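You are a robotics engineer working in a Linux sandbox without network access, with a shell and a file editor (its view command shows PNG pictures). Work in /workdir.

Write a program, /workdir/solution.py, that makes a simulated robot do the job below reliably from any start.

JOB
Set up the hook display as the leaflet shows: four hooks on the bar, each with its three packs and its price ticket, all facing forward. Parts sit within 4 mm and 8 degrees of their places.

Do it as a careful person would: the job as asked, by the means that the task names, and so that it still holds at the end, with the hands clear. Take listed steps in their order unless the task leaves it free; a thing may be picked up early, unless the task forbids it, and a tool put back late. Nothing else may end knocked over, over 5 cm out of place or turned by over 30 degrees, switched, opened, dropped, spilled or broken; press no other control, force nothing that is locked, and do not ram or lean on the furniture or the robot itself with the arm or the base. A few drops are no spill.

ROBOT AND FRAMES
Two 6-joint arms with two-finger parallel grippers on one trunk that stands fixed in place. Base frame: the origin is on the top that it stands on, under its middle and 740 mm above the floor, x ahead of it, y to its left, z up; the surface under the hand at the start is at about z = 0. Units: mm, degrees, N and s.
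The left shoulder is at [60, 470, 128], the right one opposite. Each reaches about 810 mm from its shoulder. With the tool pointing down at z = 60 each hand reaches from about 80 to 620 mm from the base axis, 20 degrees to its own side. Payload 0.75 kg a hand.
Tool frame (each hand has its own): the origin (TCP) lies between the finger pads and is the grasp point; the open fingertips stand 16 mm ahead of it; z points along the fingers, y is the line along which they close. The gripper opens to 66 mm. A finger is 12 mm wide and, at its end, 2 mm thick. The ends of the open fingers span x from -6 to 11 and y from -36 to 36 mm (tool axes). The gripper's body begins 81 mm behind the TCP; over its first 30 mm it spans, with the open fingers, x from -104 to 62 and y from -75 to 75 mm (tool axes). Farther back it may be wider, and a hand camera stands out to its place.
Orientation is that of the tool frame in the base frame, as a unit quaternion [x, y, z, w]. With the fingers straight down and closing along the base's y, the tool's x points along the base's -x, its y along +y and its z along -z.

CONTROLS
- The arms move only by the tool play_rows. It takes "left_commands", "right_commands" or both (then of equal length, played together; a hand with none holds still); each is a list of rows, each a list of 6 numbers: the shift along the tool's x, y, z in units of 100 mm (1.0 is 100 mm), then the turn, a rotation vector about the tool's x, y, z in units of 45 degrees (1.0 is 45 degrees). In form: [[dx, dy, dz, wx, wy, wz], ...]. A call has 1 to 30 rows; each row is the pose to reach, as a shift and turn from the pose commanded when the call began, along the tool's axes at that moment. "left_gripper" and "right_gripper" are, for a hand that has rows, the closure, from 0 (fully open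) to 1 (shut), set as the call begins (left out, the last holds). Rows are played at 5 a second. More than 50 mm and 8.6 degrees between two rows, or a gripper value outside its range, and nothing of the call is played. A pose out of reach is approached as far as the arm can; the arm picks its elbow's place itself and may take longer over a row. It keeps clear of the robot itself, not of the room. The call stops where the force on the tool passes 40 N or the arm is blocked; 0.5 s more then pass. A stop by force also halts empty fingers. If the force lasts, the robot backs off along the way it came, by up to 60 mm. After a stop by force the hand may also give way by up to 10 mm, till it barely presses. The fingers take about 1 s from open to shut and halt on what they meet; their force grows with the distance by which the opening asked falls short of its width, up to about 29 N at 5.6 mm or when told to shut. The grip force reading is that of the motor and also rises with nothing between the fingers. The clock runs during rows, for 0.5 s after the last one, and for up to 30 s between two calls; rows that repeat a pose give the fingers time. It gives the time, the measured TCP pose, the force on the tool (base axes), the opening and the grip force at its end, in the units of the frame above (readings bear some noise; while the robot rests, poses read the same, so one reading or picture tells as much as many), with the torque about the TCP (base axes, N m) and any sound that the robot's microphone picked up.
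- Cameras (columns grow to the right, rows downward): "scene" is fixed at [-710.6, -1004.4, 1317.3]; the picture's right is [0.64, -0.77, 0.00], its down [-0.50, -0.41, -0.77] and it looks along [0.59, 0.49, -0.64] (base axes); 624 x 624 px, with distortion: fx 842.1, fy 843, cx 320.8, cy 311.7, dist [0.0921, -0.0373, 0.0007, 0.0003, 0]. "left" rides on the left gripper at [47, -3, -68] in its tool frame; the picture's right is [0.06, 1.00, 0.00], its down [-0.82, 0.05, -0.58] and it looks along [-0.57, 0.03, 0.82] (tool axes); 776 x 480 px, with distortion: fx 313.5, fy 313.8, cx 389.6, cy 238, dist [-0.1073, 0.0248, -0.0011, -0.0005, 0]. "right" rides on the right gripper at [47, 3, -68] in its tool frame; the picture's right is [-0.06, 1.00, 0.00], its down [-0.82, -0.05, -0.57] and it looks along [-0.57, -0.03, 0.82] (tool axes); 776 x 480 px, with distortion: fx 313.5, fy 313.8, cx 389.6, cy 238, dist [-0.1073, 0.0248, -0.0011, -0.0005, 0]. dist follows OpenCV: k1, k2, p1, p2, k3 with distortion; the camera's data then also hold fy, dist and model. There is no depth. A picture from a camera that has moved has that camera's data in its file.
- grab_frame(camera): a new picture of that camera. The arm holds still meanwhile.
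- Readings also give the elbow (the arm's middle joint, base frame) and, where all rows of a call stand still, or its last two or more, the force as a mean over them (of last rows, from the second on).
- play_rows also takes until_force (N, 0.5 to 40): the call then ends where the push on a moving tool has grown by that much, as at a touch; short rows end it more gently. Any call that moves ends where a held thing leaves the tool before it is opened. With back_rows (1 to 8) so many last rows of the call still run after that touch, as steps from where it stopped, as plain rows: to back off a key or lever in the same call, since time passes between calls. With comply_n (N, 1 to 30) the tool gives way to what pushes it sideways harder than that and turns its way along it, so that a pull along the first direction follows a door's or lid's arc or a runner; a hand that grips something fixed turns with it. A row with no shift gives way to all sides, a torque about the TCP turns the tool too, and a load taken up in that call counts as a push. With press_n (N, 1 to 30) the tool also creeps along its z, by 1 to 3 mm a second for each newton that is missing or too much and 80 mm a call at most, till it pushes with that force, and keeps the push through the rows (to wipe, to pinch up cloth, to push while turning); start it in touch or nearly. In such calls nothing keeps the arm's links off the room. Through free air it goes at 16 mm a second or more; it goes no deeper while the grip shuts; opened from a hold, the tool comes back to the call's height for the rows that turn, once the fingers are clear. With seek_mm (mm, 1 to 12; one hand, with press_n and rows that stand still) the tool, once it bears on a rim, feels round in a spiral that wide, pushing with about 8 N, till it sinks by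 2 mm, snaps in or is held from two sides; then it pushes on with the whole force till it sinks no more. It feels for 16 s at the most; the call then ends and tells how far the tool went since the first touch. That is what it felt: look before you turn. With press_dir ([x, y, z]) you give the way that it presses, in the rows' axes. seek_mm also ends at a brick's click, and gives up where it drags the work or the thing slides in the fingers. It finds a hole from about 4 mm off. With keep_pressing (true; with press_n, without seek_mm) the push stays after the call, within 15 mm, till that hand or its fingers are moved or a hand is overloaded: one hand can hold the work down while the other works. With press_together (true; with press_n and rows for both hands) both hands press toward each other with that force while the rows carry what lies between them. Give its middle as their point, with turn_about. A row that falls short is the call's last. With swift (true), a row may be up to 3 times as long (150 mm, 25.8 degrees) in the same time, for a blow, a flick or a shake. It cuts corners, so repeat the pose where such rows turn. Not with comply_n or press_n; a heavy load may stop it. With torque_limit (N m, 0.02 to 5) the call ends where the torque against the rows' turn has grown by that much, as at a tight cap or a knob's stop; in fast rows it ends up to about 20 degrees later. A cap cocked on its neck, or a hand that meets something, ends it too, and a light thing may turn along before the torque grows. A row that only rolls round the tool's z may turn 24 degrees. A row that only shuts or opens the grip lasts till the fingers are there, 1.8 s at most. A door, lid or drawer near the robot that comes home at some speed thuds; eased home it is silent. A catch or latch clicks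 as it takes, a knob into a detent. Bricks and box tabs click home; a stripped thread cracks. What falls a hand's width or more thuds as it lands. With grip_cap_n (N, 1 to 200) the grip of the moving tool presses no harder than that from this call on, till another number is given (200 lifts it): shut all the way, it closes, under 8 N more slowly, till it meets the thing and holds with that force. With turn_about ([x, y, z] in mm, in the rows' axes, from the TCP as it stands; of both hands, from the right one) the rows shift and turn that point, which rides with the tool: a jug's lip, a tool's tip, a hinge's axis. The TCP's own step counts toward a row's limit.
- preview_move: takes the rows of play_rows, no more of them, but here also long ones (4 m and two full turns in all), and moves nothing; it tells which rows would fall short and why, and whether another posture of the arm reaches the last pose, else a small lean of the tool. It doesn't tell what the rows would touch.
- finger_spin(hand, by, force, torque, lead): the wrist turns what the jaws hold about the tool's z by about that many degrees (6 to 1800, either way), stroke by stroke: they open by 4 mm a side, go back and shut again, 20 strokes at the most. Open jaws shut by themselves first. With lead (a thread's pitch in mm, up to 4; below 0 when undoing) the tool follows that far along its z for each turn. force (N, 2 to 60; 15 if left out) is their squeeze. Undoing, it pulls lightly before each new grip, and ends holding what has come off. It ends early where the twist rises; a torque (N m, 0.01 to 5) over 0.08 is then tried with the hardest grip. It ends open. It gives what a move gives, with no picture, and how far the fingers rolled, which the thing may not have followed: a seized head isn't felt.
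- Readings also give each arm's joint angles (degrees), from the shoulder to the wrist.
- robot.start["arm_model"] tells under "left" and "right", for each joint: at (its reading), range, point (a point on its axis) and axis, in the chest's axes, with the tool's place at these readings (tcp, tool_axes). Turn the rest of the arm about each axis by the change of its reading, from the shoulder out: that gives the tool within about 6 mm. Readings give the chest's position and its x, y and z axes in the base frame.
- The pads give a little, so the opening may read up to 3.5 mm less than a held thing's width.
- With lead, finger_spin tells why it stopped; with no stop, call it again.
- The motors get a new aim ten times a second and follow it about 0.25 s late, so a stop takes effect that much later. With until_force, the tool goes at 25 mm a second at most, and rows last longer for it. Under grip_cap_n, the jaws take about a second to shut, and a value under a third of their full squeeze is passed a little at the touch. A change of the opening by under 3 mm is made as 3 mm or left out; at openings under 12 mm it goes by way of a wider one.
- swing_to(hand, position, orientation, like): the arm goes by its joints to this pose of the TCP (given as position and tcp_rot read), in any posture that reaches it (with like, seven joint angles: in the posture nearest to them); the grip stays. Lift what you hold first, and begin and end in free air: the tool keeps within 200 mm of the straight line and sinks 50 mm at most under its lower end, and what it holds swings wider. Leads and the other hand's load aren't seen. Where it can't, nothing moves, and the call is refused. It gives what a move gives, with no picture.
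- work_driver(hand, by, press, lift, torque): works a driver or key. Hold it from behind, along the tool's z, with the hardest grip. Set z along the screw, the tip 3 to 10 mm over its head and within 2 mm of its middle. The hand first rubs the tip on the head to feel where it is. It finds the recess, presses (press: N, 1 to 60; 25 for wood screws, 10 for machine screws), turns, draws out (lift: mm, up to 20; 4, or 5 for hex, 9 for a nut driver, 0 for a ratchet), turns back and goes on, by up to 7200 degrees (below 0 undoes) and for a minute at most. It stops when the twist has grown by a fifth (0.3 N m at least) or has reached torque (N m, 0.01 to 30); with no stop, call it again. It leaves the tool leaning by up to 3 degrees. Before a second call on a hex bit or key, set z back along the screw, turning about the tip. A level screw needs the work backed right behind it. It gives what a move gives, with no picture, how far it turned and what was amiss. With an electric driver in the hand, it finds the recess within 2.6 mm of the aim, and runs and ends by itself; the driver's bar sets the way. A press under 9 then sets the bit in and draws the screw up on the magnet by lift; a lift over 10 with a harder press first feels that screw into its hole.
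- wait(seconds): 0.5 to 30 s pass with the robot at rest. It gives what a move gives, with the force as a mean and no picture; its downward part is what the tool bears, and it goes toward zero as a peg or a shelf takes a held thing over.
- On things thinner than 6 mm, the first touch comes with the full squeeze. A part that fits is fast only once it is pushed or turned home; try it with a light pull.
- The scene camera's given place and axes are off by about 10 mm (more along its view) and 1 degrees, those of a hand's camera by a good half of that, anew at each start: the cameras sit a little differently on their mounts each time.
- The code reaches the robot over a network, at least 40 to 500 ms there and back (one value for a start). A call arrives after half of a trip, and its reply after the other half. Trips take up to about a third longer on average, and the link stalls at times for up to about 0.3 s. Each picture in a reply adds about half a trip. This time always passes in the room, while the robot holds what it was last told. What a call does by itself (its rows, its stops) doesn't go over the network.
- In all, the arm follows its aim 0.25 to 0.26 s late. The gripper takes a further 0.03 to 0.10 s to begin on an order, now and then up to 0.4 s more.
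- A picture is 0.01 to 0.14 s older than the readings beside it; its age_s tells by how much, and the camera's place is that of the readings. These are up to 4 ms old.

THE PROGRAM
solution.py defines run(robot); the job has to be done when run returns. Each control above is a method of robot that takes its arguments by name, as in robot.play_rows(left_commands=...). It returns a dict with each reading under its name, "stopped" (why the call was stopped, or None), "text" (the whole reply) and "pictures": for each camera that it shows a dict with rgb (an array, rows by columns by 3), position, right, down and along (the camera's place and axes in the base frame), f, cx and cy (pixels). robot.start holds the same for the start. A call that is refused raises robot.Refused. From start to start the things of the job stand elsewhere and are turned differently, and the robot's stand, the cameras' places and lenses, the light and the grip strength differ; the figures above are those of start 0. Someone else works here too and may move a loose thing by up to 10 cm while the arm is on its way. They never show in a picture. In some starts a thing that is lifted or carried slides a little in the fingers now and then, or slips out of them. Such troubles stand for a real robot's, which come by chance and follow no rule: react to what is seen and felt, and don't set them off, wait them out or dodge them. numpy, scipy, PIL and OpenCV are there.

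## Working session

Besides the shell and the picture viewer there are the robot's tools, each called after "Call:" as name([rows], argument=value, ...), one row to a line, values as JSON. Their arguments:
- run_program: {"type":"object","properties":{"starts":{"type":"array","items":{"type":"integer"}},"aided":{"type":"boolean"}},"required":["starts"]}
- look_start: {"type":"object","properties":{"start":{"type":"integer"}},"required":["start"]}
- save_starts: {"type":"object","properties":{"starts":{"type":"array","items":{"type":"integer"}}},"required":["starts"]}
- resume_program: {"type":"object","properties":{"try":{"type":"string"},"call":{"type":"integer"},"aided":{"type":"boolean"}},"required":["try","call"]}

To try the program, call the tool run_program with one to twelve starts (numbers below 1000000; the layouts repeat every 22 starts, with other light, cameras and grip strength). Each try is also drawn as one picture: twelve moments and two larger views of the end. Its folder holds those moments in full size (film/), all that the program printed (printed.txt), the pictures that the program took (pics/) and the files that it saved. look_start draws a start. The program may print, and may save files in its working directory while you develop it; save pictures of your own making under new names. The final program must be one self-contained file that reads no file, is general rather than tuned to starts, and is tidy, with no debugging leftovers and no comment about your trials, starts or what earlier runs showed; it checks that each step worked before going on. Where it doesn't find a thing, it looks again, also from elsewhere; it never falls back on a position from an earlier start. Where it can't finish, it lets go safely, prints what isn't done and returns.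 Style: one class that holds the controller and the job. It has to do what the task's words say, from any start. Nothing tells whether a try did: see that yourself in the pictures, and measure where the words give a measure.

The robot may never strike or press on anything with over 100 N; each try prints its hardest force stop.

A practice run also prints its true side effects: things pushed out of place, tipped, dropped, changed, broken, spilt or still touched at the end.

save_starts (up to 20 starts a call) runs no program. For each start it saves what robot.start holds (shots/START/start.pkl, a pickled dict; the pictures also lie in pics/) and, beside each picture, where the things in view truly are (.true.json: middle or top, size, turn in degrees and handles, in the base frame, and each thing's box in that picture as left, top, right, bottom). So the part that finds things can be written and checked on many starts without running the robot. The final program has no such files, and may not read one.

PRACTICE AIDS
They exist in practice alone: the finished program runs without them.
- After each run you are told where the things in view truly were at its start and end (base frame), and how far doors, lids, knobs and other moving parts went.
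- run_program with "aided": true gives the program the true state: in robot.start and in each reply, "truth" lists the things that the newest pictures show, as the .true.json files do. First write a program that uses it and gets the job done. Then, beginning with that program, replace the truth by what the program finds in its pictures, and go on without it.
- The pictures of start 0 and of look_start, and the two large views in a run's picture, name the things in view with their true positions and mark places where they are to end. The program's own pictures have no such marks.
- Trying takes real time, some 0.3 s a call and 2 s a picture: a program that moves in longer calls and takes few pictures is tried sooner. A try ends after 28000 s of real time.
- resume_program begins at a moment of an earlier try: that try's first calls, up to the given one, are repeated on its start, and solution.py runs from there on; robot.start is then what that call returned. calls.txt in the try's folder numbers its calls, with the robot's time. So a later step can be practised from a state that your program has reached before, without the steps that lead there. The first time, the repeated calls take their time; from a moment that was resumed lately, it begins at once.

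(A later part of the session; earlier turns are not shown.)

```bash
cd /workdir && cat src/d_bench.py
```

```text
# ---------------------------------------------------------------------------------------- bench

class Bench:
    """What the pictures have shown of the table and all that stands on it."""

    def __init__(self, origin, arms, dice):
        self.origin, self.arms, self.dice = origin, arms, dice
        self.stand = Body(STAND, pose(origin))
        self.fixtures, self.leeway = {}, {}
        for name, (shape, offset, leeway) in FIXTURES.items():
            self.fixtures[name] = Body(shape, pose(origin + offset))
            self.leeway[name] = np.array([leeway, leeway, 0.5, 0.1, 0.1, leeway / 5])
        self.fixed = [self.stand, *self.fixtures.values(), Body(WALL, pose(origin)), Body(MAST, np.eye(4))]
        self.fixed += [Body(SOCKET, pose(arm.shoulder * [1, 1, 0])) for arm in arms]
        self.bounds = [Body(NEIGHBOURS, pose(origin))] + [Body(SELF_GUARD, body.pose) for body in self.fixed[-2:]]
        self.display = Body(DISPLAY, pose(origin))
        self.middle = X * (origin[0] - 215)  # where both hands reach well
        self.steps = display_slots(origin)
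        self.slots = [slot for step in self.steps for slot in step]
        self.parts = []
        self.corners = TABLE + origin[:2]
        cells = np.mgrid[tuple(slice(low + 20, high, 25) for low, high in self.corners.T)].reshape(2, -1).T
        cells = np.c_[cells, np.full(len(cells), 20)]
        for body in self.fixed:
            cells = cells[body.shape.distance(apply(inverse(body.pose), cells)) > 3]
        self.cells, self.unseen = cells, np.ones(len(cells))

    @staticmethod
    def find_stand(view, wrist):
        """The stand's origin, or None. Its lean in the picture is put down to a turn of the wrist."""
        found = []
        for x, y in itertools.product(range(350, 501, 50), range(-160, 161, 40)):
            stand = Body(STAND, pose((x, y, 0))).loosen([18, 18, 14, 3, 3, 3])
            share = hunt(view, stand, [stand], tries=1)
            found.append((share * min(view.support(stand)[1] / 350, 1), stand.pose))
            if found[-1][0] > 0.8:
                break
        share, at = max(found, key=lambda entry: entry[0])
        return (wrist + (at[:3, 3] - wrist) @ at[:3, :3]) * [1, 1, 0] if share > 0.55 else None

    def missing(self):
        """The kinds of which too few parts are known for sure."""
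        return [kind for kind, count in COUNTS.items() if sum(p.kind is kind and p.trusted for p in self.parts) < count]

    def loose(self):
        return [part for part in self.parts if not part.placed]

    def covered(self, slot):
        """Whether a part hangs on a slot's hook, or a pack in front of its pack."""
        return any(other.filled and (other.hook is slot or other.hook and other.kind is slot.kind
                                     and other.place[0] < slot.place[0]) for other in self.slots)

    def is_open(self, slot):
        """Whether a slot is empty and can be filled."""
        return not slot.filled and (slot.hook is None or slot.hook.filled and not self.covered(slot))

    def astray(self):
        """The slots whose parts should be set right, first those that make room for the others."""
        slots = [slot for slot in self.slots
                 if slot.filled and slot.adjustments < 3 and slot.astray(self.covered(slot))]
        return sorted(slots, key=lambda slot: np.sign(slot.error()[0]) * slot.nominal[0, 3])

    def doubt_all(self):
        """Has every part looked at once more, and every slot that was given up tried once more."""
        for part in self.parts:
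            part.doubt_left, part.looks = 0.26, 2
        for slot in self.slots:
            slot.failures = min(slot.failures, 4)

    def start_over(self, slots):
        """Has the parts for some slots, which could not be filled, searched for anew all over the table."""
        for part in self.loose():
            if any(slot.kind is part.kind for slot in slots):
                self.forget(part)
        for slot in slots:
            slot.failures += 2
        self.unseen[:] = 1

    def things(self, *without):
        """All bodies but the arms, what they hold, and those named."""
        without += tuple(arm.load for arm in self.arms)
        return [body for body in self.fixed + self.parts if body not in without]

    def obstacles(self, *without):
        """The same, and the spaces that a hand has to stay out of."""
        return self.things(*without) + self.bounds

    def lasting(self, part):
        """The obstacles, other than a part, that cannot be cleared away."""
        return [body for body in self.obstacles(part)
                if body not in self.parts or body.slot or body.kind.name == 'ticket']

    def beyond(self, part):
        """The space on the other side of the panel, for a part that is close to it."""
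        x, y, _ = part.middle - self.origin
        return [Body(SIDES[bool(x > 15)], self.stand.pose)] if abs(x) < 150 and abs(y) < 190 and not part.slot else []

    def on_table(self, points):
        return ((points[..., :2] > self.corners[0] + 5) & (points[..., :2] < self.corners[1] - 5)).all(-1)

    def forget(self, part):
        self.parts.remove(part)
        if part.slot:
            part.slot.part = None
        distance = np.linalg.norm((self.cells - part.middle)[:, :2], axis=1)
        self.unseen = np.maximum(self.unseen, np.exp(-(distance / (150 if part.trusted else 50)) ** 2))

    def study(self, view, arm):
        """Learns from a picture where the camera and the things are."""
        bodies = self.things()
        for other in self.arms:
            bodies += other.bodies()[-2:] if other is arm else other.bodies()
        self.locate(view, arm, bodies)
        if view.located:
            self.locate_fixtures(view, bodies)
        for other in self.arms:
            if other is not arm and other.load:
                self.watch(view, other)
        for part in sorted(self.parts, key=lambda p: np.linalg.norm(p.middle - view.eye)):
            if part in bodies and not self.review(view, part, bodies):
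                self.forget(part)
                bodies.remove(part)
        if self.missing():
            puzzling = self.discover(view, bodies)
            self.unseen *= 1 - self.coverage(view, self.cells, bodies) * np.where(
                view.read(puzzling, view.project(self.cells)[0]), 0.5, 0.97)
        missing = self.missing()
        for part in [p for p in self.parts if p in bodies and not p.trusted and p.kind not in missing]:
            self.forget(part)
        if not missing:
            self.unseen[:] = 0.02

    def find_in_hand(self, view, arm):
        """Measures how the load sits between the fingers, where it may have turned or slid down.
        A ticket that is held by its faces shows only its edge, and so only how its plane lies."""
        own = copy.copy(view)
        own.pose = arm.mount
        bodies = [Body(body.shape, inverse(arm.tool) @ body.pose) for body in self.things()]
        part, grip, best, found = copy.copy(arm.load), arm.grip, 0.4, None
        part.pivot = apply(grip.tool, FINGERTIP - 6 * Z)
        searches = [(0, [2, 0.7, 2, 1.5, 3, 1.5]), (0, [4, 1, 6, 3, 10, 3]), (0, [7, 2, 10, 10, 25, 10])]
        searches += [(slide, [3, 1, 5, 2, 6, 2]) for slide in (12, 22, 32, 42)]
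        if part.kind.name == 'ticket' and grip.width < 6:
            searches, grip.tool = [(0, [0.01, 0.5, 0.01, 1, 0.01, 1])], grip.squared()
        for level, (slide, spread) in enumerate(searches):
            for share in (0, 1, 0.5) if grip.hold else (0,):
                if level < 2 or best < 0.75:
                    part.pose = shifted(inverse(between(grip.tool, grip.other, share)), arm.tool[2, :3] * -slide)
                    hunt(own, part.loosen(spread), [part], bodies)
                    share, match = self.judge(own, part, bodies)
                    if share > 0.1 and match - 0.04 * min(level, 2) > best:
                        best, found = match - 0.04 * min(level, 2), part.pose
        if found is not None:
            part.pose = found
            self.read_print(own, part, bodies)
            grip.tool, arm.load.front, arm.load.seen = inverse(part.pose), part.front, view.number

    def watch(self, view, arm):
        """Measures an arm's load, which may have swung round in the fingers, in a picture that the other
        hand took. The outline of a ticket's face fits in several ways, so its colour has to decide."""
        part, bodies, guess = arm.load, self.things() + arm.bodies()[1:], copy.copy(arm.load)
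        before, across, best = part.pose, abs(arm.tool[:3, 1]), (0, 0)
        card = part.kind.name == 'ticket' and part.shows_face(view.pose)
        slop = 0.2 if card else 0.5 if view.located and arm.view.located else 3
        if self.judge(view, part, bodies)[0] < 0.3:
            return
        for size, swing in [(1.5, 0)] + [(7, swing) for swing in (0, 25, -25, 50, -50, 75, -75, 100, -100)]:
            spread = np.r_[size * np.sqrt(1 - across ** 2) + slop, 1.5 * size * across + 0.7 + slop / 2]
            guess.pose = nudged(before, np.r_[0, 0, 0, arm.tool[:3, 1] * swing], apply(arm.tool, FINGERTIP))
            hunt(view, guess.loosen(spread), [guess], bodies)
            for at in (guess.pose, guess.pose @ HEADSTAND) if card else (guess.pose,):
                guess.pose = at
                share, match = self.judge(view, guess, bodies)
                match -= 0.05 * (np.linalg.norm(difference(at, before)[3:]) > 20)
                facing, seen, pixels = view.sees(guess, part.kind.skin, part.kind.normals, bodies)
                painted = (view.read(view.tint[part.kind.colour], pixels[seen]).sum() / max(facing.sum(), 1)
                           if card else 0)
                if share > 0.25 and match > 0.58 and match + painted > best[0]:
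                    best, part.pose, part.seen = (match + painted, match), at, view.number
                    arm.grip.tool = inverse(at) @ arm.tool
            if best[1] > 0.72 and not card:
                break

    def locate(self, view, arm, bodies):
        """Finds the camera's true pose from the stand, if enough of that is in sight."""
        marks = [self.stand] + [self.fixtures[name] for name in ('rail', 'rack') if self.leeway[name][:2].max() < 2]
        in_sight = sum(view.support(mark, bodies)[1] for mark in marks)
        if in_sight < 70:
            return
        slopes = arm.error_slopes(arm.read)
        spread = np.hypot(1.5 * np.sqrt(np.diag(slopes @ arm.errors.doubt @ slopes.T)), [1.5] * 3 + [0.3] * 3)
        view.pivot = inverse(arm.mount)[:3, 3]
        view.loosen(spread)
        support = hunt(view, view, marks, bodies, tries=2)
        stray = np.linalg.norm(difference(view.pose, view.anchor, view.pivot) / spread)
        view.located = support > 0.55 and stray < 5
        if view.located:
            arm.calibrate(view.pose @ inverse(arm.mount), view.doubt)
            arm.misses = 0
        else:
            view.pose = view.anchor
            arm.misses += in_sight > 230
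        view.spread = None

    def locate_fixtures(self, view, bodies):
        """Narrows down where the rail, the ticket rack and the leaflet stand."""
        for name, body in self.fixtures.items():
            leeway, before = self.leeway[name], body.pose
            if leeway[:2].max() > 1.5 and view.support(body, bodies)[1] > 90:
                if hunt(view, body.loosen(leeway), [body], bodies) > 0.7:
                    blur = np.sqrt(np.diag(view.doubt))[:3].max() * np.array([1, 1, 0, 0, 0, 0.2])
                    self.leeway[name] = np.minimum(leeway, 3 * np.sqrt(np.diag(body.doubt)) + blur + 0.3)
                else:
                    body.pose = before
                body.spread = None

    @staticmethod
    def coverage(view, points, bodies):
        """How well a view shows each point: 1 near and in plain sight, 0 hidden."""
        pixels, depth = view.project(points)
        seen = (depth > 40) & (abs(pixels - view.centre) < view.centre * [0.85, 0.88]).all(1)
        worth = np.clip((700 - np.linalg.norm(points - view.eye, axis=1)) / 250, 0, 1) * seen
        seen = worth > 0
        worth[seen] *= ~view.hidden(points[seen], bodies)
        return worth

    @staticmethod
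    def judge(view, part, bodies):
        """The share of a part that is in sight, and how well (0 to 1) the picture bears it out.
        One that is known to be there may have lost its colour in a sheen."""
        kind = part.kind
        facing, seen, pixels = view.sees(part, kind.skin, kind.normals, bodies)
        if seen.sum() < 8:
            return 0.0, 0.0
        points, found = view.agreement(part, bodies)
        support = found.sum() / max(len(found), 1)
        if kind.colour:
            paint = view.read((view.tint if kind.name == 'pack' else view.paint)[kind.colour], pixels)
            expected = np.where(kind.printed & (kind.name == 'pack'), 0.7, 1)
            painted = max(paint[which].sum() / (expected[which].sum() + 0.5) for which in (seen, seen & ~kind.printed))
            strictly = min(support + 0.1, painted + (0.05 if kind.name == 'pack' else 0.45),
                           (support + min(painted, 1)) / 2 + 0.05)
            support = max(strictly, support - 0.2) if part.trusted else strictly
        else:
            head = found[apply(inverse(part.pose), points)[:, 0] > -PLATE - 1]
            support = min(support, (head.sum() + 3) / (len(head) + 3) + 0.15)
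        return seen.sum() / facing.sum() * min(len(found) / 25, 1), support

    def review(self, view, part, bodies):
        """Follows a known part in a new picture. False if it is not there any more."""
        distance = np.linalg.norm(part.middle - view.eye)
        if distance > 650 or view.project(part.middle)[1] < 0:
            return True
        share, _ = self.judge(view, part, bodies)
        if share < (0.08 if distance < 220 and part.nearest == np.inf else 0.3):
            return True
        before, results = part.pose, []
        if part.slot:
            rest = part.slot.rest() @ (HALF_TURN if before[0, 0] < 0 else np.eye(4))
            anchors = [(shifted(rest, (before - rest)[:3, 3] * (part.kind.play[:3] > 1.5)), part.kind.play)]
        else:
            anchors = [(rest, np.array([4, 4, 1.2, 1, 1, 3.5])) for rest in self.rests_near(part)]
        if not anchors or part.slot:
            anchors.append((before, np.array([3, 3, 3, 4, 4, 4])))
        for widely, (anchor, spread) in itertools.product((False, True), anchors):
            if results and max(results)[0] > (0.6 if part.slot else 0.7 if widely else 1):
                break
            part.pose = anchor
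            if not widely:
                fit([view], [part.loosen(spread)], bodies, (min(3 + 900 / distance, 9), 4, 2, 2))
            elif share > 0.45 and distance < 500:
                hunt(view, part.loosen(1.7 * spread), [part], bodies)
            else:
                break
            share, match = self.judge(view, part, bodies)
            results.append((match - 0.05 * widely - 0.06 * (anchor is before), len(results), share, match, part.pose))
        share, match, found = max(results)[2:]
        part.pose, part.spread = before, None
        range_ = distance / max(share, 0.1)
        if match > 0.55:
            if range_ < 1.3 * part.nearest + 60:
                part.pose, part.nearest = found, range_
                part.pose = view.surfaced(part) if part.kind.name == 'ticket' else found
            if part.front < 1 or not part.placed:
                self.read_print(view, part, bodies)
            part.seen = view.number
            part.doubt_left *= 1 - 0.85 * np.clip((match - 0.5) * 4, 0, 1) * np.clip((750 - range_) / 350, 0, 1)
            if part.placed and view.located and range_ < 550:
                part.slot.record(found)
        if not part.trusted and part.slot is None:
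            toppled = part.kind.name == 'pack' and part.pose[2, 2] < 0.9  # it fits into a standing one's outline
            return match > (0.72 if toppled else 0.6) or share < 0.6 or range_ > 1.2 * part.nearest
        if match > 0.4 or share < 0.75 or distance > 450:
            return True
        if part.slot and part.trusted:
            part.question()
            return True
        return False

    def floor(self, point):
        """The shift from the table up to what lies under a point."""
        rack = self.fixtures['rack']
        return pose(RACK.high * Z * (abs(apply(inverse(rack.pose), point)) < RACK.high)[:2].all())

    def sockets(self):
        return [self.fixtures['rack'].pose @ pose(place) for place in RACK_SOCKETS]

    def rests_near(self, part):
        """The poses that look much like that of a part and in which it would rest on the table or in the rack."""
        ticket = part.kind.name == 'ticket'
        likenesses = [part.pose] + [part.pose @ HEADSTAND] * ticket
        found = [at for socket in self.sockets() for at in (socket, socket @ HALF_TURN)
                 if ticket and any(np.linalg.norm(difference(at, like)) < 14 for like in likenesses)]
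        if found:
            return found
        twins = (np.eye(4), HALF_TURN)[:2 if part.kind.colour else 1]
        for like, rest, twin in itertools.product(likenesses, part.kind.rests, twins):
            rest = self.floor(part.middle) @ rest @ twin
            if angle(rest[2, :3], like[2, :3]) < 13 and abs(rest[2, 3] - like[2, 3]) < 10:
                spin = like[:3, :3] @ rest[:3, :3].T
                at = pose(rotation=turn(Z * bearing(spin[:2, 0] + spin[1::-1, 1] * [1, -1]))) @ rest
                at = shifted(at, difference(like, at, part.shape.middle)[:3] * [1, 1, 0])
                if not any(np.allclose(at, other) for other in found):
                    found.append(at)
        return found

    @staticmethod
    def read_print(view, part, bodies):
        """Tells a part's coloured front from its pale back, and turns its pose round if need be.
        A sheen can make the front pale, and a like part close by can colour the back."""
        kind = part.kind
        if kind.colour is None or any(gap(part.shape, part.pose, body.shape, body.pose, 6) < 6
                                      for body in bodies if body.shape is part.shape and body is not part):
            return
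        face = kind.skin[kind.printed]
        inner = kind.printed & ((kind.skin > face.min(0) + 5) & (kind.skin < face.max(0) - 5))[:, 1:].all(1)
        _, seen, pixels = view.sees(part, kind.skin[inner], kind.normals[inner], bodies, 0.05)
        if seen.sum() > 15:
            paint, even = (view.tint, 0.25) if kind.name == 'pack' else (view.paint, 0.12)
            painted = np.clip(view.read(paint[kind.colour], pixels[seen]).mean() / even - 1, -0.5, 1)
            narrow, wide = sorted(cv2.minAreaRect(pixels[seen].astype(np.float32))[1])
            part.front -= kind.normals[inner][seen][0, 0] * painted * np.clip((narrow - 3) * wide / 600, 0, 2)
        if part.front < 0:
            part.pose, part.front = part.pose @ HALF_TURN, -part.front

    def discover(self, view, bodies):
        """Looks for the missing parts. Returns a mask of what stays unexplained."""
        grid = np.stack(np.meshgrid(*map(np.arange, view.size)), -1)[::4, ::4]
        riders = view.silhouette([(shape, view.pose @ at) for shape, at in view.riders], 5)
        puzzling = np.zeros(view.valid.shape, bool)

        def over_table(level):
            points = view.on_level(grid, level)
            near = self.on_table(points) & (np.linalg.norm(points - view.eye, axis=-1) < 680)
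            return cv2.resize(near.astype(np.uint8), tuple(view.size)) > 0

        def covered(which, grow):
            return view.silhouette([(b.shape, b.pose) for b in which], grow)

        self.try_seats(view, bodies)
        for colour in COLOURS:
            kinds = [kind for kind in self.missing() if kind.colour == colour]
            if kinds:
                twins = [b for b in bodies if isinstance(b, Part) and b.kind.colour == colour]
                mask = (view.paint[colour] & over_table(40) & ~riders & ~covered(twins, 5)
                        & ~covered([self.fixtures['leaflet']], 3))
                puzzling |= self.explain(view, mask, kinds, bodies)
        if HOOKS in self.missing():
            paint = cv2.dilate(np.any(list(view.paint.values()), 0).astype(np.uint8), np.ones((9, 9))) > 0
            mask = ((view.gradients(view.smooth)[2] > 0.45) & view.valid & over_table(0) & ~riders & ~paint
                    & ~covered(bodies, 6))
            puzzling |= self.explain(view, mask, [HOOKS], bodies)
        return cv2.dilate(puzzling.astype(np.uint8), np.ones((15, 15))) > 0

    def admit(self, view, part, bodies):
        share, _ = self.judge(view, part, bodies)
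        part.nearest, part.seen = np.linalg.norm(part.middle - view.eye) / share, view.number
        self.read_print(view, part, bodies)
        part.pose = view.surfaced(part)
        self.parts.append(part)
        bodies.append(part)

    def try_seats(self, view, bodies):
        """Looks for missing parts in the sockets of the rack, and in the slots that one was brought to."""
        tickets = list(TICKETS.values())
        seats = [(at, tickets, None) for at in self.sockets()]
        for slot in self.slots:
            if slot.visited and slot.part is None and (slot.hook is None or slot.hook.filled):
                seats += [(shifted(slot.rest(), X * by), tickets if slot.kind in tickets else [slot.kind], slot)
                          for by in ((0, -7, 7, -14) if slot.kind.name == 'pack' else (0,))]
        for at, kinds, slot in seats:
            for kind in (kind for kind in kinds if kind in self.missing()):
                part = Part(kind, at)
                if np.linalg.norm(part.middle - view.eye) > 520 or self.judge(view, part, bodies)[0] < 0.6 or \
                        any(np.linalg.norm(part.middle - other.middle) < 15 for other in self.parts):
                    break
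                fit([view], [part.loosen([2.5, 2.5, 1, 1, 2, 1.5])], bodies, (6, 4, 2, 2))
                part.spread = None
                if self.judge(view, part, bodies)[1] > 0.68:
                    part.front = 0.5 if slot else 3
                    if slot:
                        part.leave(slot)
                    self.admit(view, part, bodies)

    def explain(self, view, mask, kinds, bodies):
        """Adds the parts that account for the blobs of a mask. Returns the blobs that are left."""
        count, labels = cv2.connectedComponents(cv2.dilate(mask.astype(np.uint8), np.ones((7, 7))))
        sizes = np.bincount(labels[mask], minlength=count)
        left = np.zeros_like(mask)
        for label in np.argsort(-sizes)[:6]:
            for _ in range(3):
                blob = mask & (labels == label)
                pixels = np.argwhere(blob)[:, ::-1]
                if len(pixels) < 50:
                    break
                scale = (view.on_level(pixels.mean(0), 30) - view.eye) @ view.pose[:3, 2] / view.f
                if len(pixels) * scale ** 2 < 170 if kinds[0].colour else np.ptp(pixels, axis=0).max() * scale < 25:
                    break
                part = self.identify(view, mask, pixels, kinds, bodies)
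                if part is None:
                    left |= blob
                    break
                self.admit(view, part, bodies)
                mask = mask & ~view.silhouette([(part.shape, part.pose)], 5)
        return left

    def identify(self, view, mask, pixels, kinds, bodies):
        """The part that best accounts for some pixels of a mask, or None. It is first taken to rest
        in its usual way, then in another, and at last to lean on something."""
        paint = cv2.GaussianBlur(mask.astype(np.float32), (0, 0), 2)
        near = np.linalg.norm(view.on_level(pixels.mean(0), 30) - view.eye) < 430
        tumbled = Rotation.random(400, rng=self.dice).as_matrix()
        room, floor, found = Room(self.things()), self.floor(view.on_level(pixels.mean(0), RACK.high[2])), []
        for stage, count in enumerate((3000, 6000, 12000)[:2 + near]):
            for kind in kinds:
                rests = kind.rests[(kind.rests[:, 2, :3] @ kind.rests[0, 2, :3] > 0.9) == (stage == 0)]
                if stage == 2:
                    rests = np.array([grounded(kind.shape, rotation) for rotation in tumbled])
                if not len(rests):
                    continue
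                guesses = view.guesses(kind, pixels, floor @ rests, paint if kind.colour else None, self.dice, count)
                for at in guesses[:3 + stage]:
                    part = Part(kind, at).loosen([6, 6, 2, 2, 3, 10] if stage < 2 else [10] * 6)
                    fit([view], [part], bodies, (5, 3, 2, 2))
                    part.spread = None
                    share, match = self.judge(view, part, bodies)
                    outline = view.silhouette([(part.shape, part.pose)], 3)
                    at_most = min(len(pixels), outline.sum() * (0.4 if kind.colour else 0.3) + 1)
                    accounted = (mask & outline).sum() / at_most
                    gaps = [distance for distance, body in room.gaps([(part.shape, part.pose)], 6) if body]
                    if (share > (0.55, 0.75, 0.8)[stage] and match > (0.64, 0.68, 0.72)[stage] and accounted > 0.5
                            and self.on_table(part.middle) and min(gaps, default=0) > -7 and (gaps or stage < 2)
                            and all(np.linalg.norm(part.pose[:3, 3] - other.pose[:3, 3]) > 20 for other in self.parts)):
                        found.append((match + 0.3 * (mask & outline).sum() / len(pixels) - 0.04 * stage, match, part))
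            if found and max(match for _, match, _ in found) > 0.8:
                break
        return max(found, key=lambda entry: entry[0])[2] if found else None
```

```bash
cd /workdir && cat src/b_things.py
```

```text
# --------------------------------------------------------------------------------------- things

COLOURS = ('green', 'blue', 'red', 'yellow')  # from left to right on the leaflet
NOTCHES = (135, 45, -45, -135)  # along the bar, from its middle
PACK_SIZES = {'green': (50, 104), 'blue': (46, 124), 'red': (44, 134), 'yellow': (48, 114)}
HUES = {  # middle and span of the hue; least saturation where it is vivid, and where it has a sheen
    'green': (85, 24, 0.33, 0.24), 'blue': (213, 16, 0.23, 0.19),
    'red': (5, 16, 0.33, 0.24), 'yellow': (45, 11, 0.5, 0.3)}
TABLE_COLOUR = np.array([0.89, 1, 0.95])  # red, green and blue
PACK_PLACES = (17, 45, 73)  # of each pack's middle, in front of its hook's plate
HALF_TURN = pose(rotation=turn(Z * 180))
HEADSTAND = pose(Z * 33, turn(X * 180))  # of a ticket: its card stays where it is
TOLERANCE = (4, 8)  # mm and degrees
BAR_TOP = 205.0
FIRM = 2  # grips that cost less than this are good enough to fit a part
HEADROOM = 150.0  # no loose thing is as tall as this
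HANG = 21.3  # from the middle of the prong down to the carton that hangs on it
PLATE = 8.2  # from the middle of a hook's head to its front
PRONG = np.array([(-PLATE, 0, -17.2), (-96.7, 0, -14.3), (-108.3, 0, -9.6)])  # root, bend and tip


def on_prong(ahead):
    """The middle of the prong, so far in front of the plate."""
    return PRONG[0] + unit(PRONG[1] - PRONG[0]) * ahead


def stand_shape():
    """Origin: on the table under the middle of the bar."""
    top = BAR_TOP
    solids = [prism([(-5, 173), (5, 173), (5, top - 3), (2.5, top), (-2.5, top), (-5, top - 3)], 1, -190.5, 190.5),
              block((13, 18), (-190.5, 190.5), (2.5, 182.4))]
    for s in (1, -1):
        solids += [block((-9.7, 20), (s * 190.5, s * 205.5), (2.5, 208.1)),
                   block((-135.5, 35.4), (s * 183, s * 213.6), (0, 2.5))]
        solids += [prism([(y + s * 16.9, top), (y + s * 24, top), (y + s * 21.5, top + 4.9),
                          (y + s * 19.4, top + 4.9)], 0, -5, 5) for y in NOTCHES]
    return Shape(solids, 1.0, may_graze=True)


def rail_shape():
    solids = [block((-5, 5), (-120.5, 120.5), (43, 71.8))]
    for s in (1, -1):
        solids += [block((-7.7, 7.7), (s * 120.5, s * 129.6), (2.5, 78)),
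                   block((-30.3, 30.3), (s * 112.8, s * 137.1), (0, 2.5))]
    return Shape(solids, 1.5, may_graze=True)


def leaflet_shape():
    """Origin: the middle of its lower edge. Only its front is used to find it."""
    shape = Shape([prism([(0, 2), (190, 0), (152, 264)], 1, -215, 215)], 1.5)
    shape.real &= shape.points @ (264, 0, -152) < 1
    return shape


def hook_shape():
    """Origin: the middle of the seat that rests on the bar."""
    wide = (-15, 15)
    return Shape([block((-PLATE, -5.5), wide, (-30, 0)),
                  prism([(5.5, 0), (PLATE, 0), (PLATE, -16.2), (7.3, -16.2), (5.5, -13.7)], 1, *wide),
                  block((-PLATE, -2), wide, (0, 16)), block((2, PLATE), wide, (0, 16)),
                  block((-2, 2), (10.7, 15), (0, 16)), block((-2, 2), (-15, -10.7), (0, 16)),
                  block((-2, 2), (-10.7, 10.7), (0, 2)),
                  rod(PRONG[0], PRONG[1] - X / 2, 2.5), rod(PRONG[1], PRONG[2], 2.5)], 0.7)


def pack_shape(width, height):
    """Origin: the middle of the carton's top, where the tab with the hole stands."""
    solids = [block((-13, 13), (-width / 2, width / 2), (32.3 - height, 0)), block((-1, 1), (-8, 8), (0, 6))]
    for s in (1, -1):
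        solids += [block((-1, 1), (s * 8, s * (width / 2 - 2)), (0, 32.3)),
                   prism([(0, 25), (s * 8, 17), (s * 8, 32.3), (0, 32.3)], 0, -1, 1)]
    return Shape(solids, 0.8)


def ticket_shape():
    """Origin: the middle of the card's lower edge, where the stem begins."""
    return Shape([block((-1.5, 1.5), (-31, 31), (0, 33)), block((-1.5, 1.5), (-10, 10), (-13, 0))], 0.7)


def finger_shape(side):
    """One finger in tool axes, with its pad at y = 0."""
    rings = np.array([[(-2.5, 0, 16), (7.5, 0, 16), (7.5, 1.5, 16), (-2.5, 1.5, 16)],
                      [(-14.8, 3.4, -18.5), (14.1, 3.8, -18.5), (14.4, 16.9, -18.5), (-14.8, 16.9, -18.5)],
                      [(-28, 6, -54), (28, 5, -54), (28, 26, -54), (-28, 26, -54)],
                      [(-24, 6, -81), (24, 5, -81), (24, 28, -81), (-24, 28, -81)]]) * [1, side, 1]
    shape = Shape([Solid(a, b) for a, b in zip(rings, rings[1:])], 0.5, may_graze=True)
    shape.real &= shape.points[:, 2] > -17
    return shape


def fingers(width):
    return [(FINGERS[side], pose(Y * side * width / 2)) for side in (1, -1)]


def hand(tool, width):
    return [(shape, tool @ at) for shape, at in fingers(width)] + [(HAND, tool)]


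STAND, HOOK = stand_shape(), hook_shape()
RACK = Shape([block((-50, 50), (-85, 85), (0, 15.7))], 1, may_graze=True)
FIXTURES = {  # each with the place, from the stand, near which it is looked for, and how widely
    'rail': (rail_shape(), (50, 385, 0), 6), 'rack': (RACK, (5, -365, 0), 6),
    'leaflet': (leaflet_shape(), (85, -410, 0), 18)}
RACK_SOCKETS = [(x, y, 17) for x in (-28, 28) for y in (-48, 48)]
TABLE = np.array([(-500, -650), (300, 650)])  # its corners, from the stand
DISPLAY = Shape([block((-112, 10), (-162, 162), (60, 225))], 4)  # the space that hooks and packs will fill
SIDES = [Shape([block(x, (-190, 190), (0, 182))], 8) for x in ((13, 150), (-120, 18))]  # the panel, and beyond it
WALL = Shape([block((300, 340), (-900, 900), (0, 700))], 50)
MAST = Shape([rod((-10, 0, 0), (-10, 0, 95), 58), rod((0, 0, 80), (-170, 0, 640), 42)], 6)
SOCKET = Shape([rod((0, 0, 0), (0, 0, 14), 112), rod((0, 0, 0), (0, 0, 170), 74),
                block((-190, 0), (-70, 70), (0, 60))], 6)
SELF_GUARD = Shape([rod((0, 0, 0), (0, 0, 90), 118)], 6)  # where the robot does not let its own hand go
NEIGHBOURS = Shape([block((-420, 300), y, (0, z)) for y, z in (((655, 700), 45), ((695, 1100), 130),
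                                                               ((-800, -655), 30), ((-1100, -800), 300))], 25)
FINGERTIP = np.array([2.5, 0, 16])  # its middle, in tool axes
FINGERS = {side: finger_shape(side) for side in (1, -1)}
YOKE = Shape([block((-26, 26), (-77, 77), (-108, -80))], 4)
HAND = Shape(YOKE.solids + [block((-40, 38), (-28, 28), (-100, -81)), block((36, 66), (-15, 15), (-96, -63)),
                            block((-107, -36), (-26, 26), (-146, -96)), block((-41, 22), (-28, 28), (-140, -100))], 4)
SQUARE = np.array([(-1, -1, 1), (1, -1, 1), (1, 1, 1), (-1, 1, 1)])
SPINE = Shape([block((-3, 3), (-3, 3), (-200, 10))], 4)  # the hand's middle line
WRIST = Shape([block((-41, 19), (-30, 30), (22, 62)), block((-20, 20), (-32, 32), (-26, 22))], 4)
CUFF = Shape([block((-23, 23), (-43, 27), (-113, -42)), block((-22, 22), (-28, 28), (-42, 20))], 4)
FOREARM = Shape([Solid(SQUARE * (32, 42, 40), SQUARE * (19, 19, 195)), block((-32, 32), (-42, 42), (-30, 40))], 4)
UPPER_ARM = Shape([rod((0, 0, 140), (0, 0, 320), 42)], 8)


class Grip:
    """A way to hold a part: the tool's pose in the part's frame, and the width between the pads.
    Fingers that meet the part askew may turn it square as they close, which gives the other pose."""

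    def __init__(self, tip, axes, width, cost, skew=(0, 0, 0), hold=None, shares=None):
        self.hold, self.shares = hold, shares  # what it was made from, unless it is a usual one
        self.tool = pose(tip - axes @ FINGERTIP, axes)
        self.other = nudged(self.tool, np.r_[0, 0, 0, skew], tip)
        self.skew, self.cost = np.linalg.norm(skew), cost
        slant = math.radians(min(self.skew, 60))
        self.width = width / math.cos(slant) + 14 * math.tan(slant)
        self.opening = min(self.width + (22 if cost < FIRM else 13), 66)
        self.least = max(width - 4.5, 0.3 * width)  # below this reading the fingers are empty

    def suits(self, other):
        """Whether one hand can hold the part in this way while the other holds it in that."""
        room = Room([Body(*link) for link in hand(shifted(self.tool, Z * 1000), self.opening)])
        return room.clear(hand(shifted(other.tool, Z * 1000), other.opening), 9)

    def closed(self, miss, width):
        """The grip as it is once the fingers, which missed their aim a little, have shut to a width."""
        grip = copy.copy(self)
        if width < (self.least + self.width) / 2:
            grip.tool, grip.other = self.other, self.tool
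        grip.tool, grip.width = grip.tool @ inverse(pose(miss[:3, 3] * [1, 0, 1], turn(turn_of(miss) * Y))), width
        return grip

    def squared(self):
        """The nearest pose of the tool in which the fingers lie square on both faces of the part."""
        closing = self.tool[:3, 1]
        tip = apply(self.tool, FINGERTIP)
        return nudged(self.tool, np.r_[-tip * X, np.degrees(np.cross(closing, X * np.sign(closing[0])))], tip)

    def slid(self, width):
        """The grip once the part has slid so far that the fingers hold a narrower piece of it."""
        grip = copy.copy(self)
        grip.width, grip.least, grip.cost = width, max(width - 3, 0.3 * width), FIRM
        return grip


def fan(centre, depth, closing, width, cost, angles, straight=-Z):
    """Grips that close along one axis and come from several directions, the camera either side."""
    grips = []
    for a, side in itertools.product(angles, (1, -1)):
        approach = turn(closing * -a) @ straight
        axes = np.array([np.cross(closing * side, approach), closing * side, approach]).T
        grips.append(Grip(centre + approach * depth, axes, width, cost + 0.2 * (side < 0) + min(abs(a - 10), 90) / 60))
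    return grips


def touches(ticket):
    """Poses of the shut fingers, as grips, with their tips just above a ticket that lies flat."""
    grips, points = [], itertools.cycle([(0, 0, 14), (0, -22, 9), (0, 22, 9), (0, -22, 24), (0, 22, 24)])
    for heading, tilt, roll in itertools.product(range(0, 360, 15), (12, 25, 35, 41, 46, 50), range(0, 360, 10)):
        axes, point = pointing(heading, tilt) @ turn(Z * roll), next(points)
        tip = point + ticket.pose[2, :3] * (6 + 5 * abs(axes[2, 0]))
        grip = Grip(tip, ticket.pose[:3, :3].T @ axes, 0, tilt / 50 + abs(point[1]) / 40)
        grip.opening = 0
        if lowest([(HAND, ticket.pose @ grip.tool)]) > 14:
            grips.append(grip)
    return grips


class Hold(collections.namedtuple('Hold', 'low high normal width skew')):
    """Two opposite faces, or a rod along x if there is no normal, that fingers can pinch: the box
    where their tips may be, and how far askew they may come."""

    def grip(self, shares, axes):
        closing = axes[:, 1]
        if self.normal is None:
            tip, normal = self.low + (self.high - self.low) * shares[0] + 4 * axes[:, 2], unit(closing * [0, 1, 1])
        else:
            tip = self.low + np.subtract(self.high, self.low) * shares
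            normal = self.normal * np.sign(closing @ self.normal)
        skew = angle(closing, normal)
        cost = FIRM + 0.7 + (skew / 27) ** 2
        return Grip(tip, axes, self.width, cost, unit(np.cross(closing, normal)) * skew, self, shares)


class Kind:
    """A kind of part: its looks, the ways it rests (the usual first) and the ways to hold it, the point
    of it that matters in fitting it, and the play (mm and degrees) that it has once it is fitted."""

    def __init__(self, name, colour, shape, rests, grips, holds, *, squeezes, point, play):
        self.name, self.colour, self.shape, self.holds = name, colour, shape, holds
        self.squeezes, self.point, self.play = squeezes, np.array(point, float), np.array(play)
        self.rests = np.array([grounded(shape, turn(Y * pitch) @ turn(X * roll)) for roll, pitch in rests])
        self.skin, self.normals = shape.skin(500)
        self.printed = np.zeros(len(self.skin), bool)
        real = np.flatnonzero(shape.real)
        self.sample = real[np.argsort(shape.rank[real])[:300 if colour is None else 130]]
        room = Room([Body(shape, pose(Z * 1000))])
        self.grips = [grip for grip in grips if room.clear(hand(shifted(grip.tool, Z * 1000), grip.opening), 4)]
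        self.firm = [grip for grip in self.grips if grip.cost < FIRM]

    def squeeze(self, grip):
        """How hard the fingers may press: one force for a thin wall, one for anything else."""
        return self.squeezes[bool(grip.width > 6)]

    def __str__(self):
        return ' '.join(filter(None, (self.colour, self.name)))


def hook_kind():
    around = range(-180, 180, 15)
    grips = (fan((0, 0, 12), 5.5, Y, 30, 0, range(-20, 56, 5)) + fan((0, 0, 5), 3, Y, 30, 0.5, around)
             + fan((0, 0, 6), 5, X, 2 * PLATE, 1, around))
    for a in range(0, 360, 30):
        grips += fan(on_prong(30), 6, turn(X * a) @ Y, 5.2, 2.5, (-30, 0, 30), turn(X * a) @ -Z)
    holds = [Hold((-3, 0, -9), (3, 0, 9), Y, 30, 14), Hold((0, -7, -9), (0, 7, 9), X, 2 * PLATE, 40),
             Hold(on_prong(12), PRONG[1], None, 5.2, 55), Hold(PRONG[1], PRONG[1:].mean(0), None, 5.2, 45)]
    return Kind('hook', None, HOOK, [(0, -8.7), (0, 0), (90, 0), (-90, 0), (180, -13), (0, 48), (0, 90)], grips, holds,
                squeezes=(200, 200), point=(0, 0, -12), play=(0.5, 2, 0.2, 0.3, 0.8, 1))


def pack_kind(colour):
    width, height = PACK_SIZES[colour]
    around, half = range(-120, 121, 15), width / 2
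    grips = (fan((0, 0, -6), 8, Y, width, 0.3, range(-40, 41, 5)) + fan((0, 0, -16), 6, Y, width, 0, around)
             + fan((0, 0, -14), 8, X, 26, 1, around))
    for side in (1, -1):
        grips += fan((0, side * (half - 9), 26), 7, X, 2, 3, range(-60, 61, 15))
        grips += fan((0, side * (half - 10), -16), 6, X, 26, 1.2, [side * a for a in range(45, 121, 15)])
    holds = [Hold((0, 9 - half, 8), (0, half - 9, 25), X, 2, 52), Hold((-5, 0, 42 - height), (5, 0, -9), Y, width, 12),
             Hold((0, 13 - half, 42 - height), (0, half - 13, -9), X, 26, 25)]
    kind = Kind('pack', colour, pack_shape(width, height), [(0, 0), (0, 90), (90, 0)], grips, holds,
                squeezes=(18, 12), point=Z * HANG, play=(3, 2, 0.6, 2, 0.6, 2))
    kind.printed = (abs(kind.normals[:, 0]) > 0.9) & (kind.skin[:, 2] < 0)
    return kind


def ticket_kind(colour):
    grips = [grip for y in (0, -17, 17) for grip in fan((0, y, 17), 8, X, 3, abs(y) / 40, range(-60, 61, 10))]
    for y, side, a in itertools.product((-22, 22), (1, -1), range(-60, 61, 15)):
        depth = (1.3 - 5 * abs(math.sin(math.radians(a)))) / math.cos(math.radians(a))
        grips += fan((0, y, 16.5), depth, Z, 33, 3 + abs(a) / 40, [a], X * side)
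    for side in (1, -1):
        grips += fan((0, side * 21, 13), 6, X, 3, 2.5, range(side * 90, side * 226, side * 15))
    holds = [Hold((0, -24, 6), (0, 24, 27), X, 3, 15)]
    kind = Kind('ticket', colour, ticket_shape(), [(0, 90), (0, 0), (90, 0), (180, 0)], grips, holds,
                squeezes=(200, 7), point=(0, 0, -13), play=(0.6, 1.5, 0.4, 0.6, 2, 2))
    kind.printed = (abs(kind.normals[:, 0]) > 0.9) & (kind.skin[:, 2] > 0)
    return kind


HOOKS = hook_kind()
PACKS = {colour: pack_kind(colour) for colour in COLOURS}
TICKETS = {colour: ticket_kind(colour) for colour in COLOURS}
COUNTS = {HOOKS: 4, **{kind: 3 for kind in PACKS.values()}, **{kind: 1 for kind in TICKETS.values()}}


class Part(Body):
    """A hook, pack or ticket."""

    def __init__(self, kind, at):
        super().__init__(kind.shape, at)
        self.kind = kind
        self.slot = None  # its place on the display, once it is there
        self.front = 0.0  # evidence that the printed front is where its pose says
        self.nearest = np.inf  # distance of the picture that its pose comes from
        self.seen = -1  # number of the last picture that showed it
        self.doubt_left = 1.0  # falls as pictures bear it out
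        self.reachable = False  # known to stay within reach while the display fills
        self.stuck = False  # where it has to be dug out
        self.grips = []  # those found for where it is now, beyond the usual ones
        self.snags = []  # grips that failed there
        self.allowance = 0  # how much less room than usual the arm has to do with there
        self.looks, self.moves, self.searches, self.failures = 0, 0, 0, 0

    def surroundings(self):
        """Some points just off its surface."""
        return apply(self.pose, (self.kind.skin + 2 * self.kind.normals)[::len(self.kind.skin) // 12])

    def shows_face(self, camera, least=0.35):
        """Whether a camera at some pose sees its front or back, rather than its edge."""
        return abs(unit(camera[:3, 3] - self.middle) @ self.pose[:3, 0]) > least

    def leave(self, slot):
        """Notes that it was put down, in a slot or on the table."""
        self.slot, self.nearest, self.reachable, self.stuck = slot, np.inf, False, False
        self.grips, self.snags, self.searches, self.allowance = [], [], 0, 0
        self.moves += 1
        if slot:
            slot.part = self
            slot.sightings.clear()

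    def question(self):
        """Has it looked at again before it is believed."""
        self.doubt_left, self.looks = 0.5, 0

    def misgiving(self, grip):
        """What a grip costs for being like those that failed."""
        return sum(3 * max((np.sum(grip.tool[:3, :3] * snag.tool[:3, :3]) - 1) / 2, 0) ** 8 for snag in self.snags)

    @property
    def placed(self):
        return self.slot is not None and self.slot.kind is self.kind and self.pose[0, 0] > 0

    @property
    def flat(self):
        """Whether it is a ticket that lies flat on the table."""
        return self.kind.name == 'ticket' and self.middle[2] < 7

    @property
    def trusted(self):
        return self.doubt_left < 0.25 or self.looks > 4

    @property
    def unsure(self):
        return not self.trusted or self.kind.colour is not None and self.front < 0.6 and self.looks < 4


class Slot:
    """A place on the display. Those of packs and tickets belong to that of a hook."""

    def __init__(self, kind, place, name, hook=None):
        self.kind, self.name, self.hook = kind, name, hook
        self.place = np.array(place, float)  # for a hook on the table, else on the hook
        self.part = None
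        self.visited = False  # by a hand with a part for it
        self.sightings = collections.deque(maxlen=5)  # the part's poses in the latest good pictures
        self.failures, self.adjustments = 0, 0

    @property
    def filled(self):
        return self.part is not None and self.part.placed

    @property
    def nominal(self):
        return pose(self.place + (self.hook.place if self.hook else 0))

    def rest(self):
        """The pose in which its part comes to rest, on its hook as that now hangs."""
        if self.hook is None:
            return pose(self.place + (-0.4, 0, 0), turn(Y * -1.9))
        at = (self.hook.part.pose if self.hook.part else self.hook.rest()) @ pose(self.place)
        return pose(np.r_[self.nominal[0, 3], at[1:3, 3]]) if self.kind.name == 'pack' else at

    def way(self):
        """The poses that a part passes on its way in."""
        if self.hook is None:
            return [pose(self.place + step) for step in ((-24, 0, 25), (-0.5, 0, 22), (0, 0, 0))]
        if self.kind.name == 'ticket':
            return [self.rest() @ pose(Z * rise) for rise in (30, 18, 0)]
        tip, bend = apply(self.hook.part.pose if self.hook.part else self.hook.rest(), [PRONG[2], PRONG[1]])
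        end = self.rest()[:3, 3]
        return [pose(point) for point in (tip - (20, 0, 13), tip - Z * 13, bend - Z * 14, end + Z * 6, end + Z * 2)]

    def record(self, at):
        """Notes a pose in which its part was seen. One unlike those before calls for more looks."""
        self.sightings.append(at)
        if np.linalg.norm((difference(at, self.nominal, self.kind.shape.middle) - self.error())[:3]) > 3.5:
            self.part.question()

    def error(self):
        """Shift and turn of its part from where it belongs, as the latest pictures agree on it."""
        return np.median([difference(at, self.nominal, self.kind.shape.middle)
                          for at in self.sightings or [self.part.pose]], axis=0)

    @property
    def done(self):
        return self.filled and (np.linalg.norm(self.error().reshape(2, 3), axis=1) < TOLERANCE).all()

    def astray(self, covered):
        """Whether its part should be set right. Until it is covered by what comes after it, that
        is so when it is near the limits; a hook has to leave most of the tolerance to its packs."""
        error = self.error()
        if self.kind is HOOKS:
            return error[2] > 1 or not covered and abs(error[1]) > 1.1
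        if self.kind.name == 'pack':
            return abs(error[0]) > (2.7 if covered else 1.8) or abs(error[5]) > TOLERANCE[1] - 1
        return error[2] > 3 or np.linalg.norm(error[3:]) > TOLERANCE[1] - 0.5


def display_slots(origin):
    """All places in the leaflet's steps: hooks, three rounds of packs, tickets."""
    hooks = [Slot(HOOKS, origin + (0, y, BAR_TOP), f'hook {k + 1}') for k, y in enumerate(NOTCHES)]
    steps = [[Slot(PACKS[colour], on_prong(ahead) - Z * HANG, f'{colour} pack {k + 1}', hook)
              for colour, hook in zip(COLOURS, hooks)] for k, ahead in enumerate(PACK_PLACES)]
    tickets = [Slot(TICKETS[colour], (0, 0, 16), f'{colour} ticket', hook) for colour, hook in zip(COLOURS, hooks)]
    return [hooks] + steps + [tickets]
```

```bash
cd /workdir && cp solution.py old/solution_v9.py && cat > solution.py <<'E'
def run(robot):
    print(robot.start['stopped'])
    print(robot.start['text'][:1500])
E
sed -n 76,90p runs/049_start147/calls.txt | cut -c1-260; cat runs/049_start147/printed.txt; cat runs/049_start153/printed.txt; cat runs/049_start150/printed.txt; cat dev/yel.py
```

```text
76 271.8 s grab_frame
77 273.9 s play_rows
78 279.5 s play_rows
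79 280.8 s play_rows
80 280.9 s grab_frame
81 283.9 s play_rows
82 284.8 s play_rows
83 285.7 s play_rows
84 288.8 s play_rows
85 318.5 s play_rows
86 323.5 s play_rows
87 328.1 s play_rows
88 329.4 s play_rows
89 329.6 s grab_frame
90 332.1 s play_rows
Setback: the right arm was stopped.
Setback: a yellow pack is not where it was.
Setback: a yellow pack slipped out of the left hand.
Setback: the fingers missed a yellow pack.
Not done: yellow pack 3.
Setback: the right arm was stopped.
Setback: a blue pack slid in the left hand.
Setback: a yellow pack slipped out of the right hand.
Setback: a ticket does not go into its hook.
Setback: a ticket does not go into its hook.
The display is set up.
Setback: a hook slipped out of the right hand.
Setback: a hook slipped out of the left hand.
Not done: yellow pack 3.
# yel.py run... : front views of the yellow column, from the pictures alone (works for unaided runs) -> tmp/m.jpg
import sys,glob,json,cv2,numpy as np
ORG={0:(435,-15),1:(385,35),2:(435,-15),3:(435,-15),4:(385,-65),5:(435,-115),7:(435,-115),11:(435,-15),12:(435,85),13:(435,-15),14:(385,-65),16:(435,-115)}
import re,os
for f in glob.glob('/workdir/runs/0[2-9]*/log.txt'):
    m=re.search(r'ready True \[([^\]]*)\]',open(f).read(600))
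    if m:
        x,y,_=map(float,m[1].split()); ORG.setdefault(int(f.split('start')[1].split('/')[0])%22,(round((x-35)/50)*50+35,round((y-35)/50)*50+35))
def sheet(run):
    ox,oy=ORG[int(run.split('start')[1])%22]; C=[]
    for f in sorted(glob.glob(run+'/pics/*_[lr]*.json'),key=lambda f:int(os.path.basename(f).split('_')[0])):
        if 'true' in f: continue
        p=json.load(open(f)); R=np.array([p['right'],p['down'],p['along']]); e=np.array(p['position'])
        c=np.array([ox-60,oy-135,165.]); l=R@(c-e); d=np.linalg.norm(l)
        if l[2]<60 or abs(l[0]/l[2])>1.15 or not -0.72<l[1]/l[2]<0.3 or d>460: continue
        w=(c-e)/d
        if w[0]<0.12: continue
        r=np.cross(w,[0,0,1]); r/=np.linalg.norm(r); u=np.cross(w,r)
        g=np.stack(np.meshgrid(np.linspace(-55,55,132),np.linspace(-100,70,204)),-1)
        P=(c+g[...,:1]*r+g[...,1:]*u-e)@R.T; q=P[...,:2]/np.maximum(P[...,2:],1); r2=(q**2).sum(-1,keepdims=True)
        q=q*(1+p['dist'][0]*r2+p['dist'][1]*r2**2)*p['f']+[p['cx'],p['cy']]
        im=cv2.remap(cv2.imread(f[:-4]+'png'),q.astype(np.float32),None,cv2.INTER_CUBIC)
        h=cv2.cvtColor(im,cv2.COLOR_BGR2HSV)[70:150,35:97]; y=((abs(h[...,0]-22.)<7)&(h[...,1]>120)).mean()
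        n=int(os.path.basename(f).split('_')[0])
        if y>0.12: C.append((n,w[0]/d*min(y,.4),im))
    N=10; lo,hi=C[0][0],C[-1][0]+1; lo=max(lo,hi*0.45); out=[]
    for k in range(N):
        c=[x for x in C if lo+(hi-lo)*k/N<=x[0]<lo+(hi-lo)*(k+1)/N]
        if c:
            n,_,im=max(c,key=lambda x:x[1]); im=np.clip(255*(im/255.)**.75,0,255).astype(np.uint8); cv2.putText(im,run.split('start')[1]+':'+str(n),(2,12),0,.42,(255,255,0),1); out.append(im)
    return np.hstack(out+[np.zeros_like(out[0])]*(N-len(out)))
cv2.imwrite('/workdir/tmp/m.jpg',np.vstack([sheet(r.rstrip('/')) for r in sys.argv[1:]]),[1,92])
```

Call:
resume_program(try="049_start147", call=84)

```text
start 147: the program ran to its end; ended at 289 s after 0 calls; force stops 0; side effects: hd drain is still touched; picture: runs/051_start147/film.png
truly, at the start (base frame, mm): display hook middle [173.0, 375.0, 23.0], turned -83.0 degrees; green price ticket middle [412.0, -428.0, 27.0], turned -90.0 degrees; scourer pack middle [-32.0, -340.0, 52.0], turned 1.0 degrees; scourer pack middle [142.0, 70.0, 52.0], turned 99.0 degrees; scourer pack middle [375.0, -21.0, 52.0], turned -70.0 degrees; display hook middle [494.0, 321.0, 23.0], turned 76.0 degrees; blue price ticket middle [412.0, -332.0, 27.0], turned -90.0 degrees; rim block pack middle [386.0, 82.0, 62.0], turned 50.0 degrees; rim block pack middle [248.0, -36.0, 62.0], turned 172.0 degrees; rim block pack middle [340.0, 384.0, 62.0], turned -102.0 degrees; display hook middle [420.0, 501.0, 23.0], turned 156.0 degrees; red price ticket middle [468.0, -428.0, 27.0], turned -90.0 degrees; lint sheet pack middle [232.0, -274.0, 67.0], turned 172.0 degrees; lint sheet pack middle [79.0, 311.0, 67.0], turned 99.0 degrees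; lint sheet pack middle [522.0, 190.0, 67.0], turned -161.0 degrees; display hook middle [261.0, 61.0, 23.0], turned -1.0 degrees
truly, at the end (base frame, mm): display hook middle [173.0, 375.0, 23.0], turned -83.0 degrees; green price ticket middle [412.0, -428.0, 27.0], turned -90.0 degrees; scourer pack middle [-32.0, -340.0, 52.0], turned 1.0 degrees; scourer pack middle [142.0, 70.0, 52.0], turned 99.0 degrees; scourer pack middle [375.0, -21.0, 52.0], turned -70.0 degrees; display hook middle [494.0, 321.0, 23.0], turned 76.0 degrees; blue price ticket middle [412.0, -332.0, 27.0], turned -90.0 degrees; rim block pack middle [330.0, 277.0, 62.0], turned 145.0 degrees; rim block pack middle [248.0, -36.0, 62.0], turned 172.0 degrees; rim block pack middle [340.0, 384.0, 62.0], turned -102.0 degrees; display hook middle [420.0, 501.0, 23.0], turned 156.0 degrees; red price ticket middle [468.0, -428.0, 27.0], turned -90.0 degrees; lint sheet pack middle [232.0, -274.0, 67.0], turned 172.0 degrees; lint sheet pack middle [79.0, 311.0, 67.0], turned 99.0 degrees; lint sheet pack middle [81.0, -145.0, 67.0], turned 153.0 degrees; display hook middle [261.0, 61.0, 23.0], turned -1.0 degrees
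stopped in row 1 (right hand): the held thing left the tool; the commanded pose is now the measured one
t: 288.8
left_position: [259.6, 480.6, 329.9]
left_tcp_rot: [-0.001, 0.996, -0.001, 0.088]
left_contact_force: [1.0, 0.1, -0.5]
left_mean force: [2.42, -0.61, 2.52]
left_wrist_torque: [-0.03, -0.01, -0.01]
left_gripper_width: 65.8
left_gripper_force: 0.2
left_joint angles: [-3.7, -32.8, 0.0, 100.4, 0.7, 102.4, -3.4]
left_elbow: [-52.0, 463.0, 413.0]
right_position: [481.3, -18.3, 105.3]
right_tcp_rot: [0.166, 0.796, 0.454, -0.365]
right_contact_force: [-0.7, -0.4, 0.4]
right_mean force: [3.66, 1.9, 0.22]
right_wrist_torque: [-0.09, -0.01, 0.03]
right_gripper_width: 0.7
right_gripper_force: 32.2
right_joint angles: [29.2, 59.1, 0.0, 42.8, 72.0, 84.3, 39.9]
right_elbow: [311.0, -330.0, 230.9]
right joints allow a turn about the tool's z of: [130.0, -210.0]
chest position: [-0.2, 0.0, 127.9]
chest axes: [[1.0, 0.0, 0.0], [0.0, 1.0, 0.0], [0.0, 0.0, 1.0]]
stopped in row 1 (right hand): the held thing left the tool; the commanded pose is now the measured one
```

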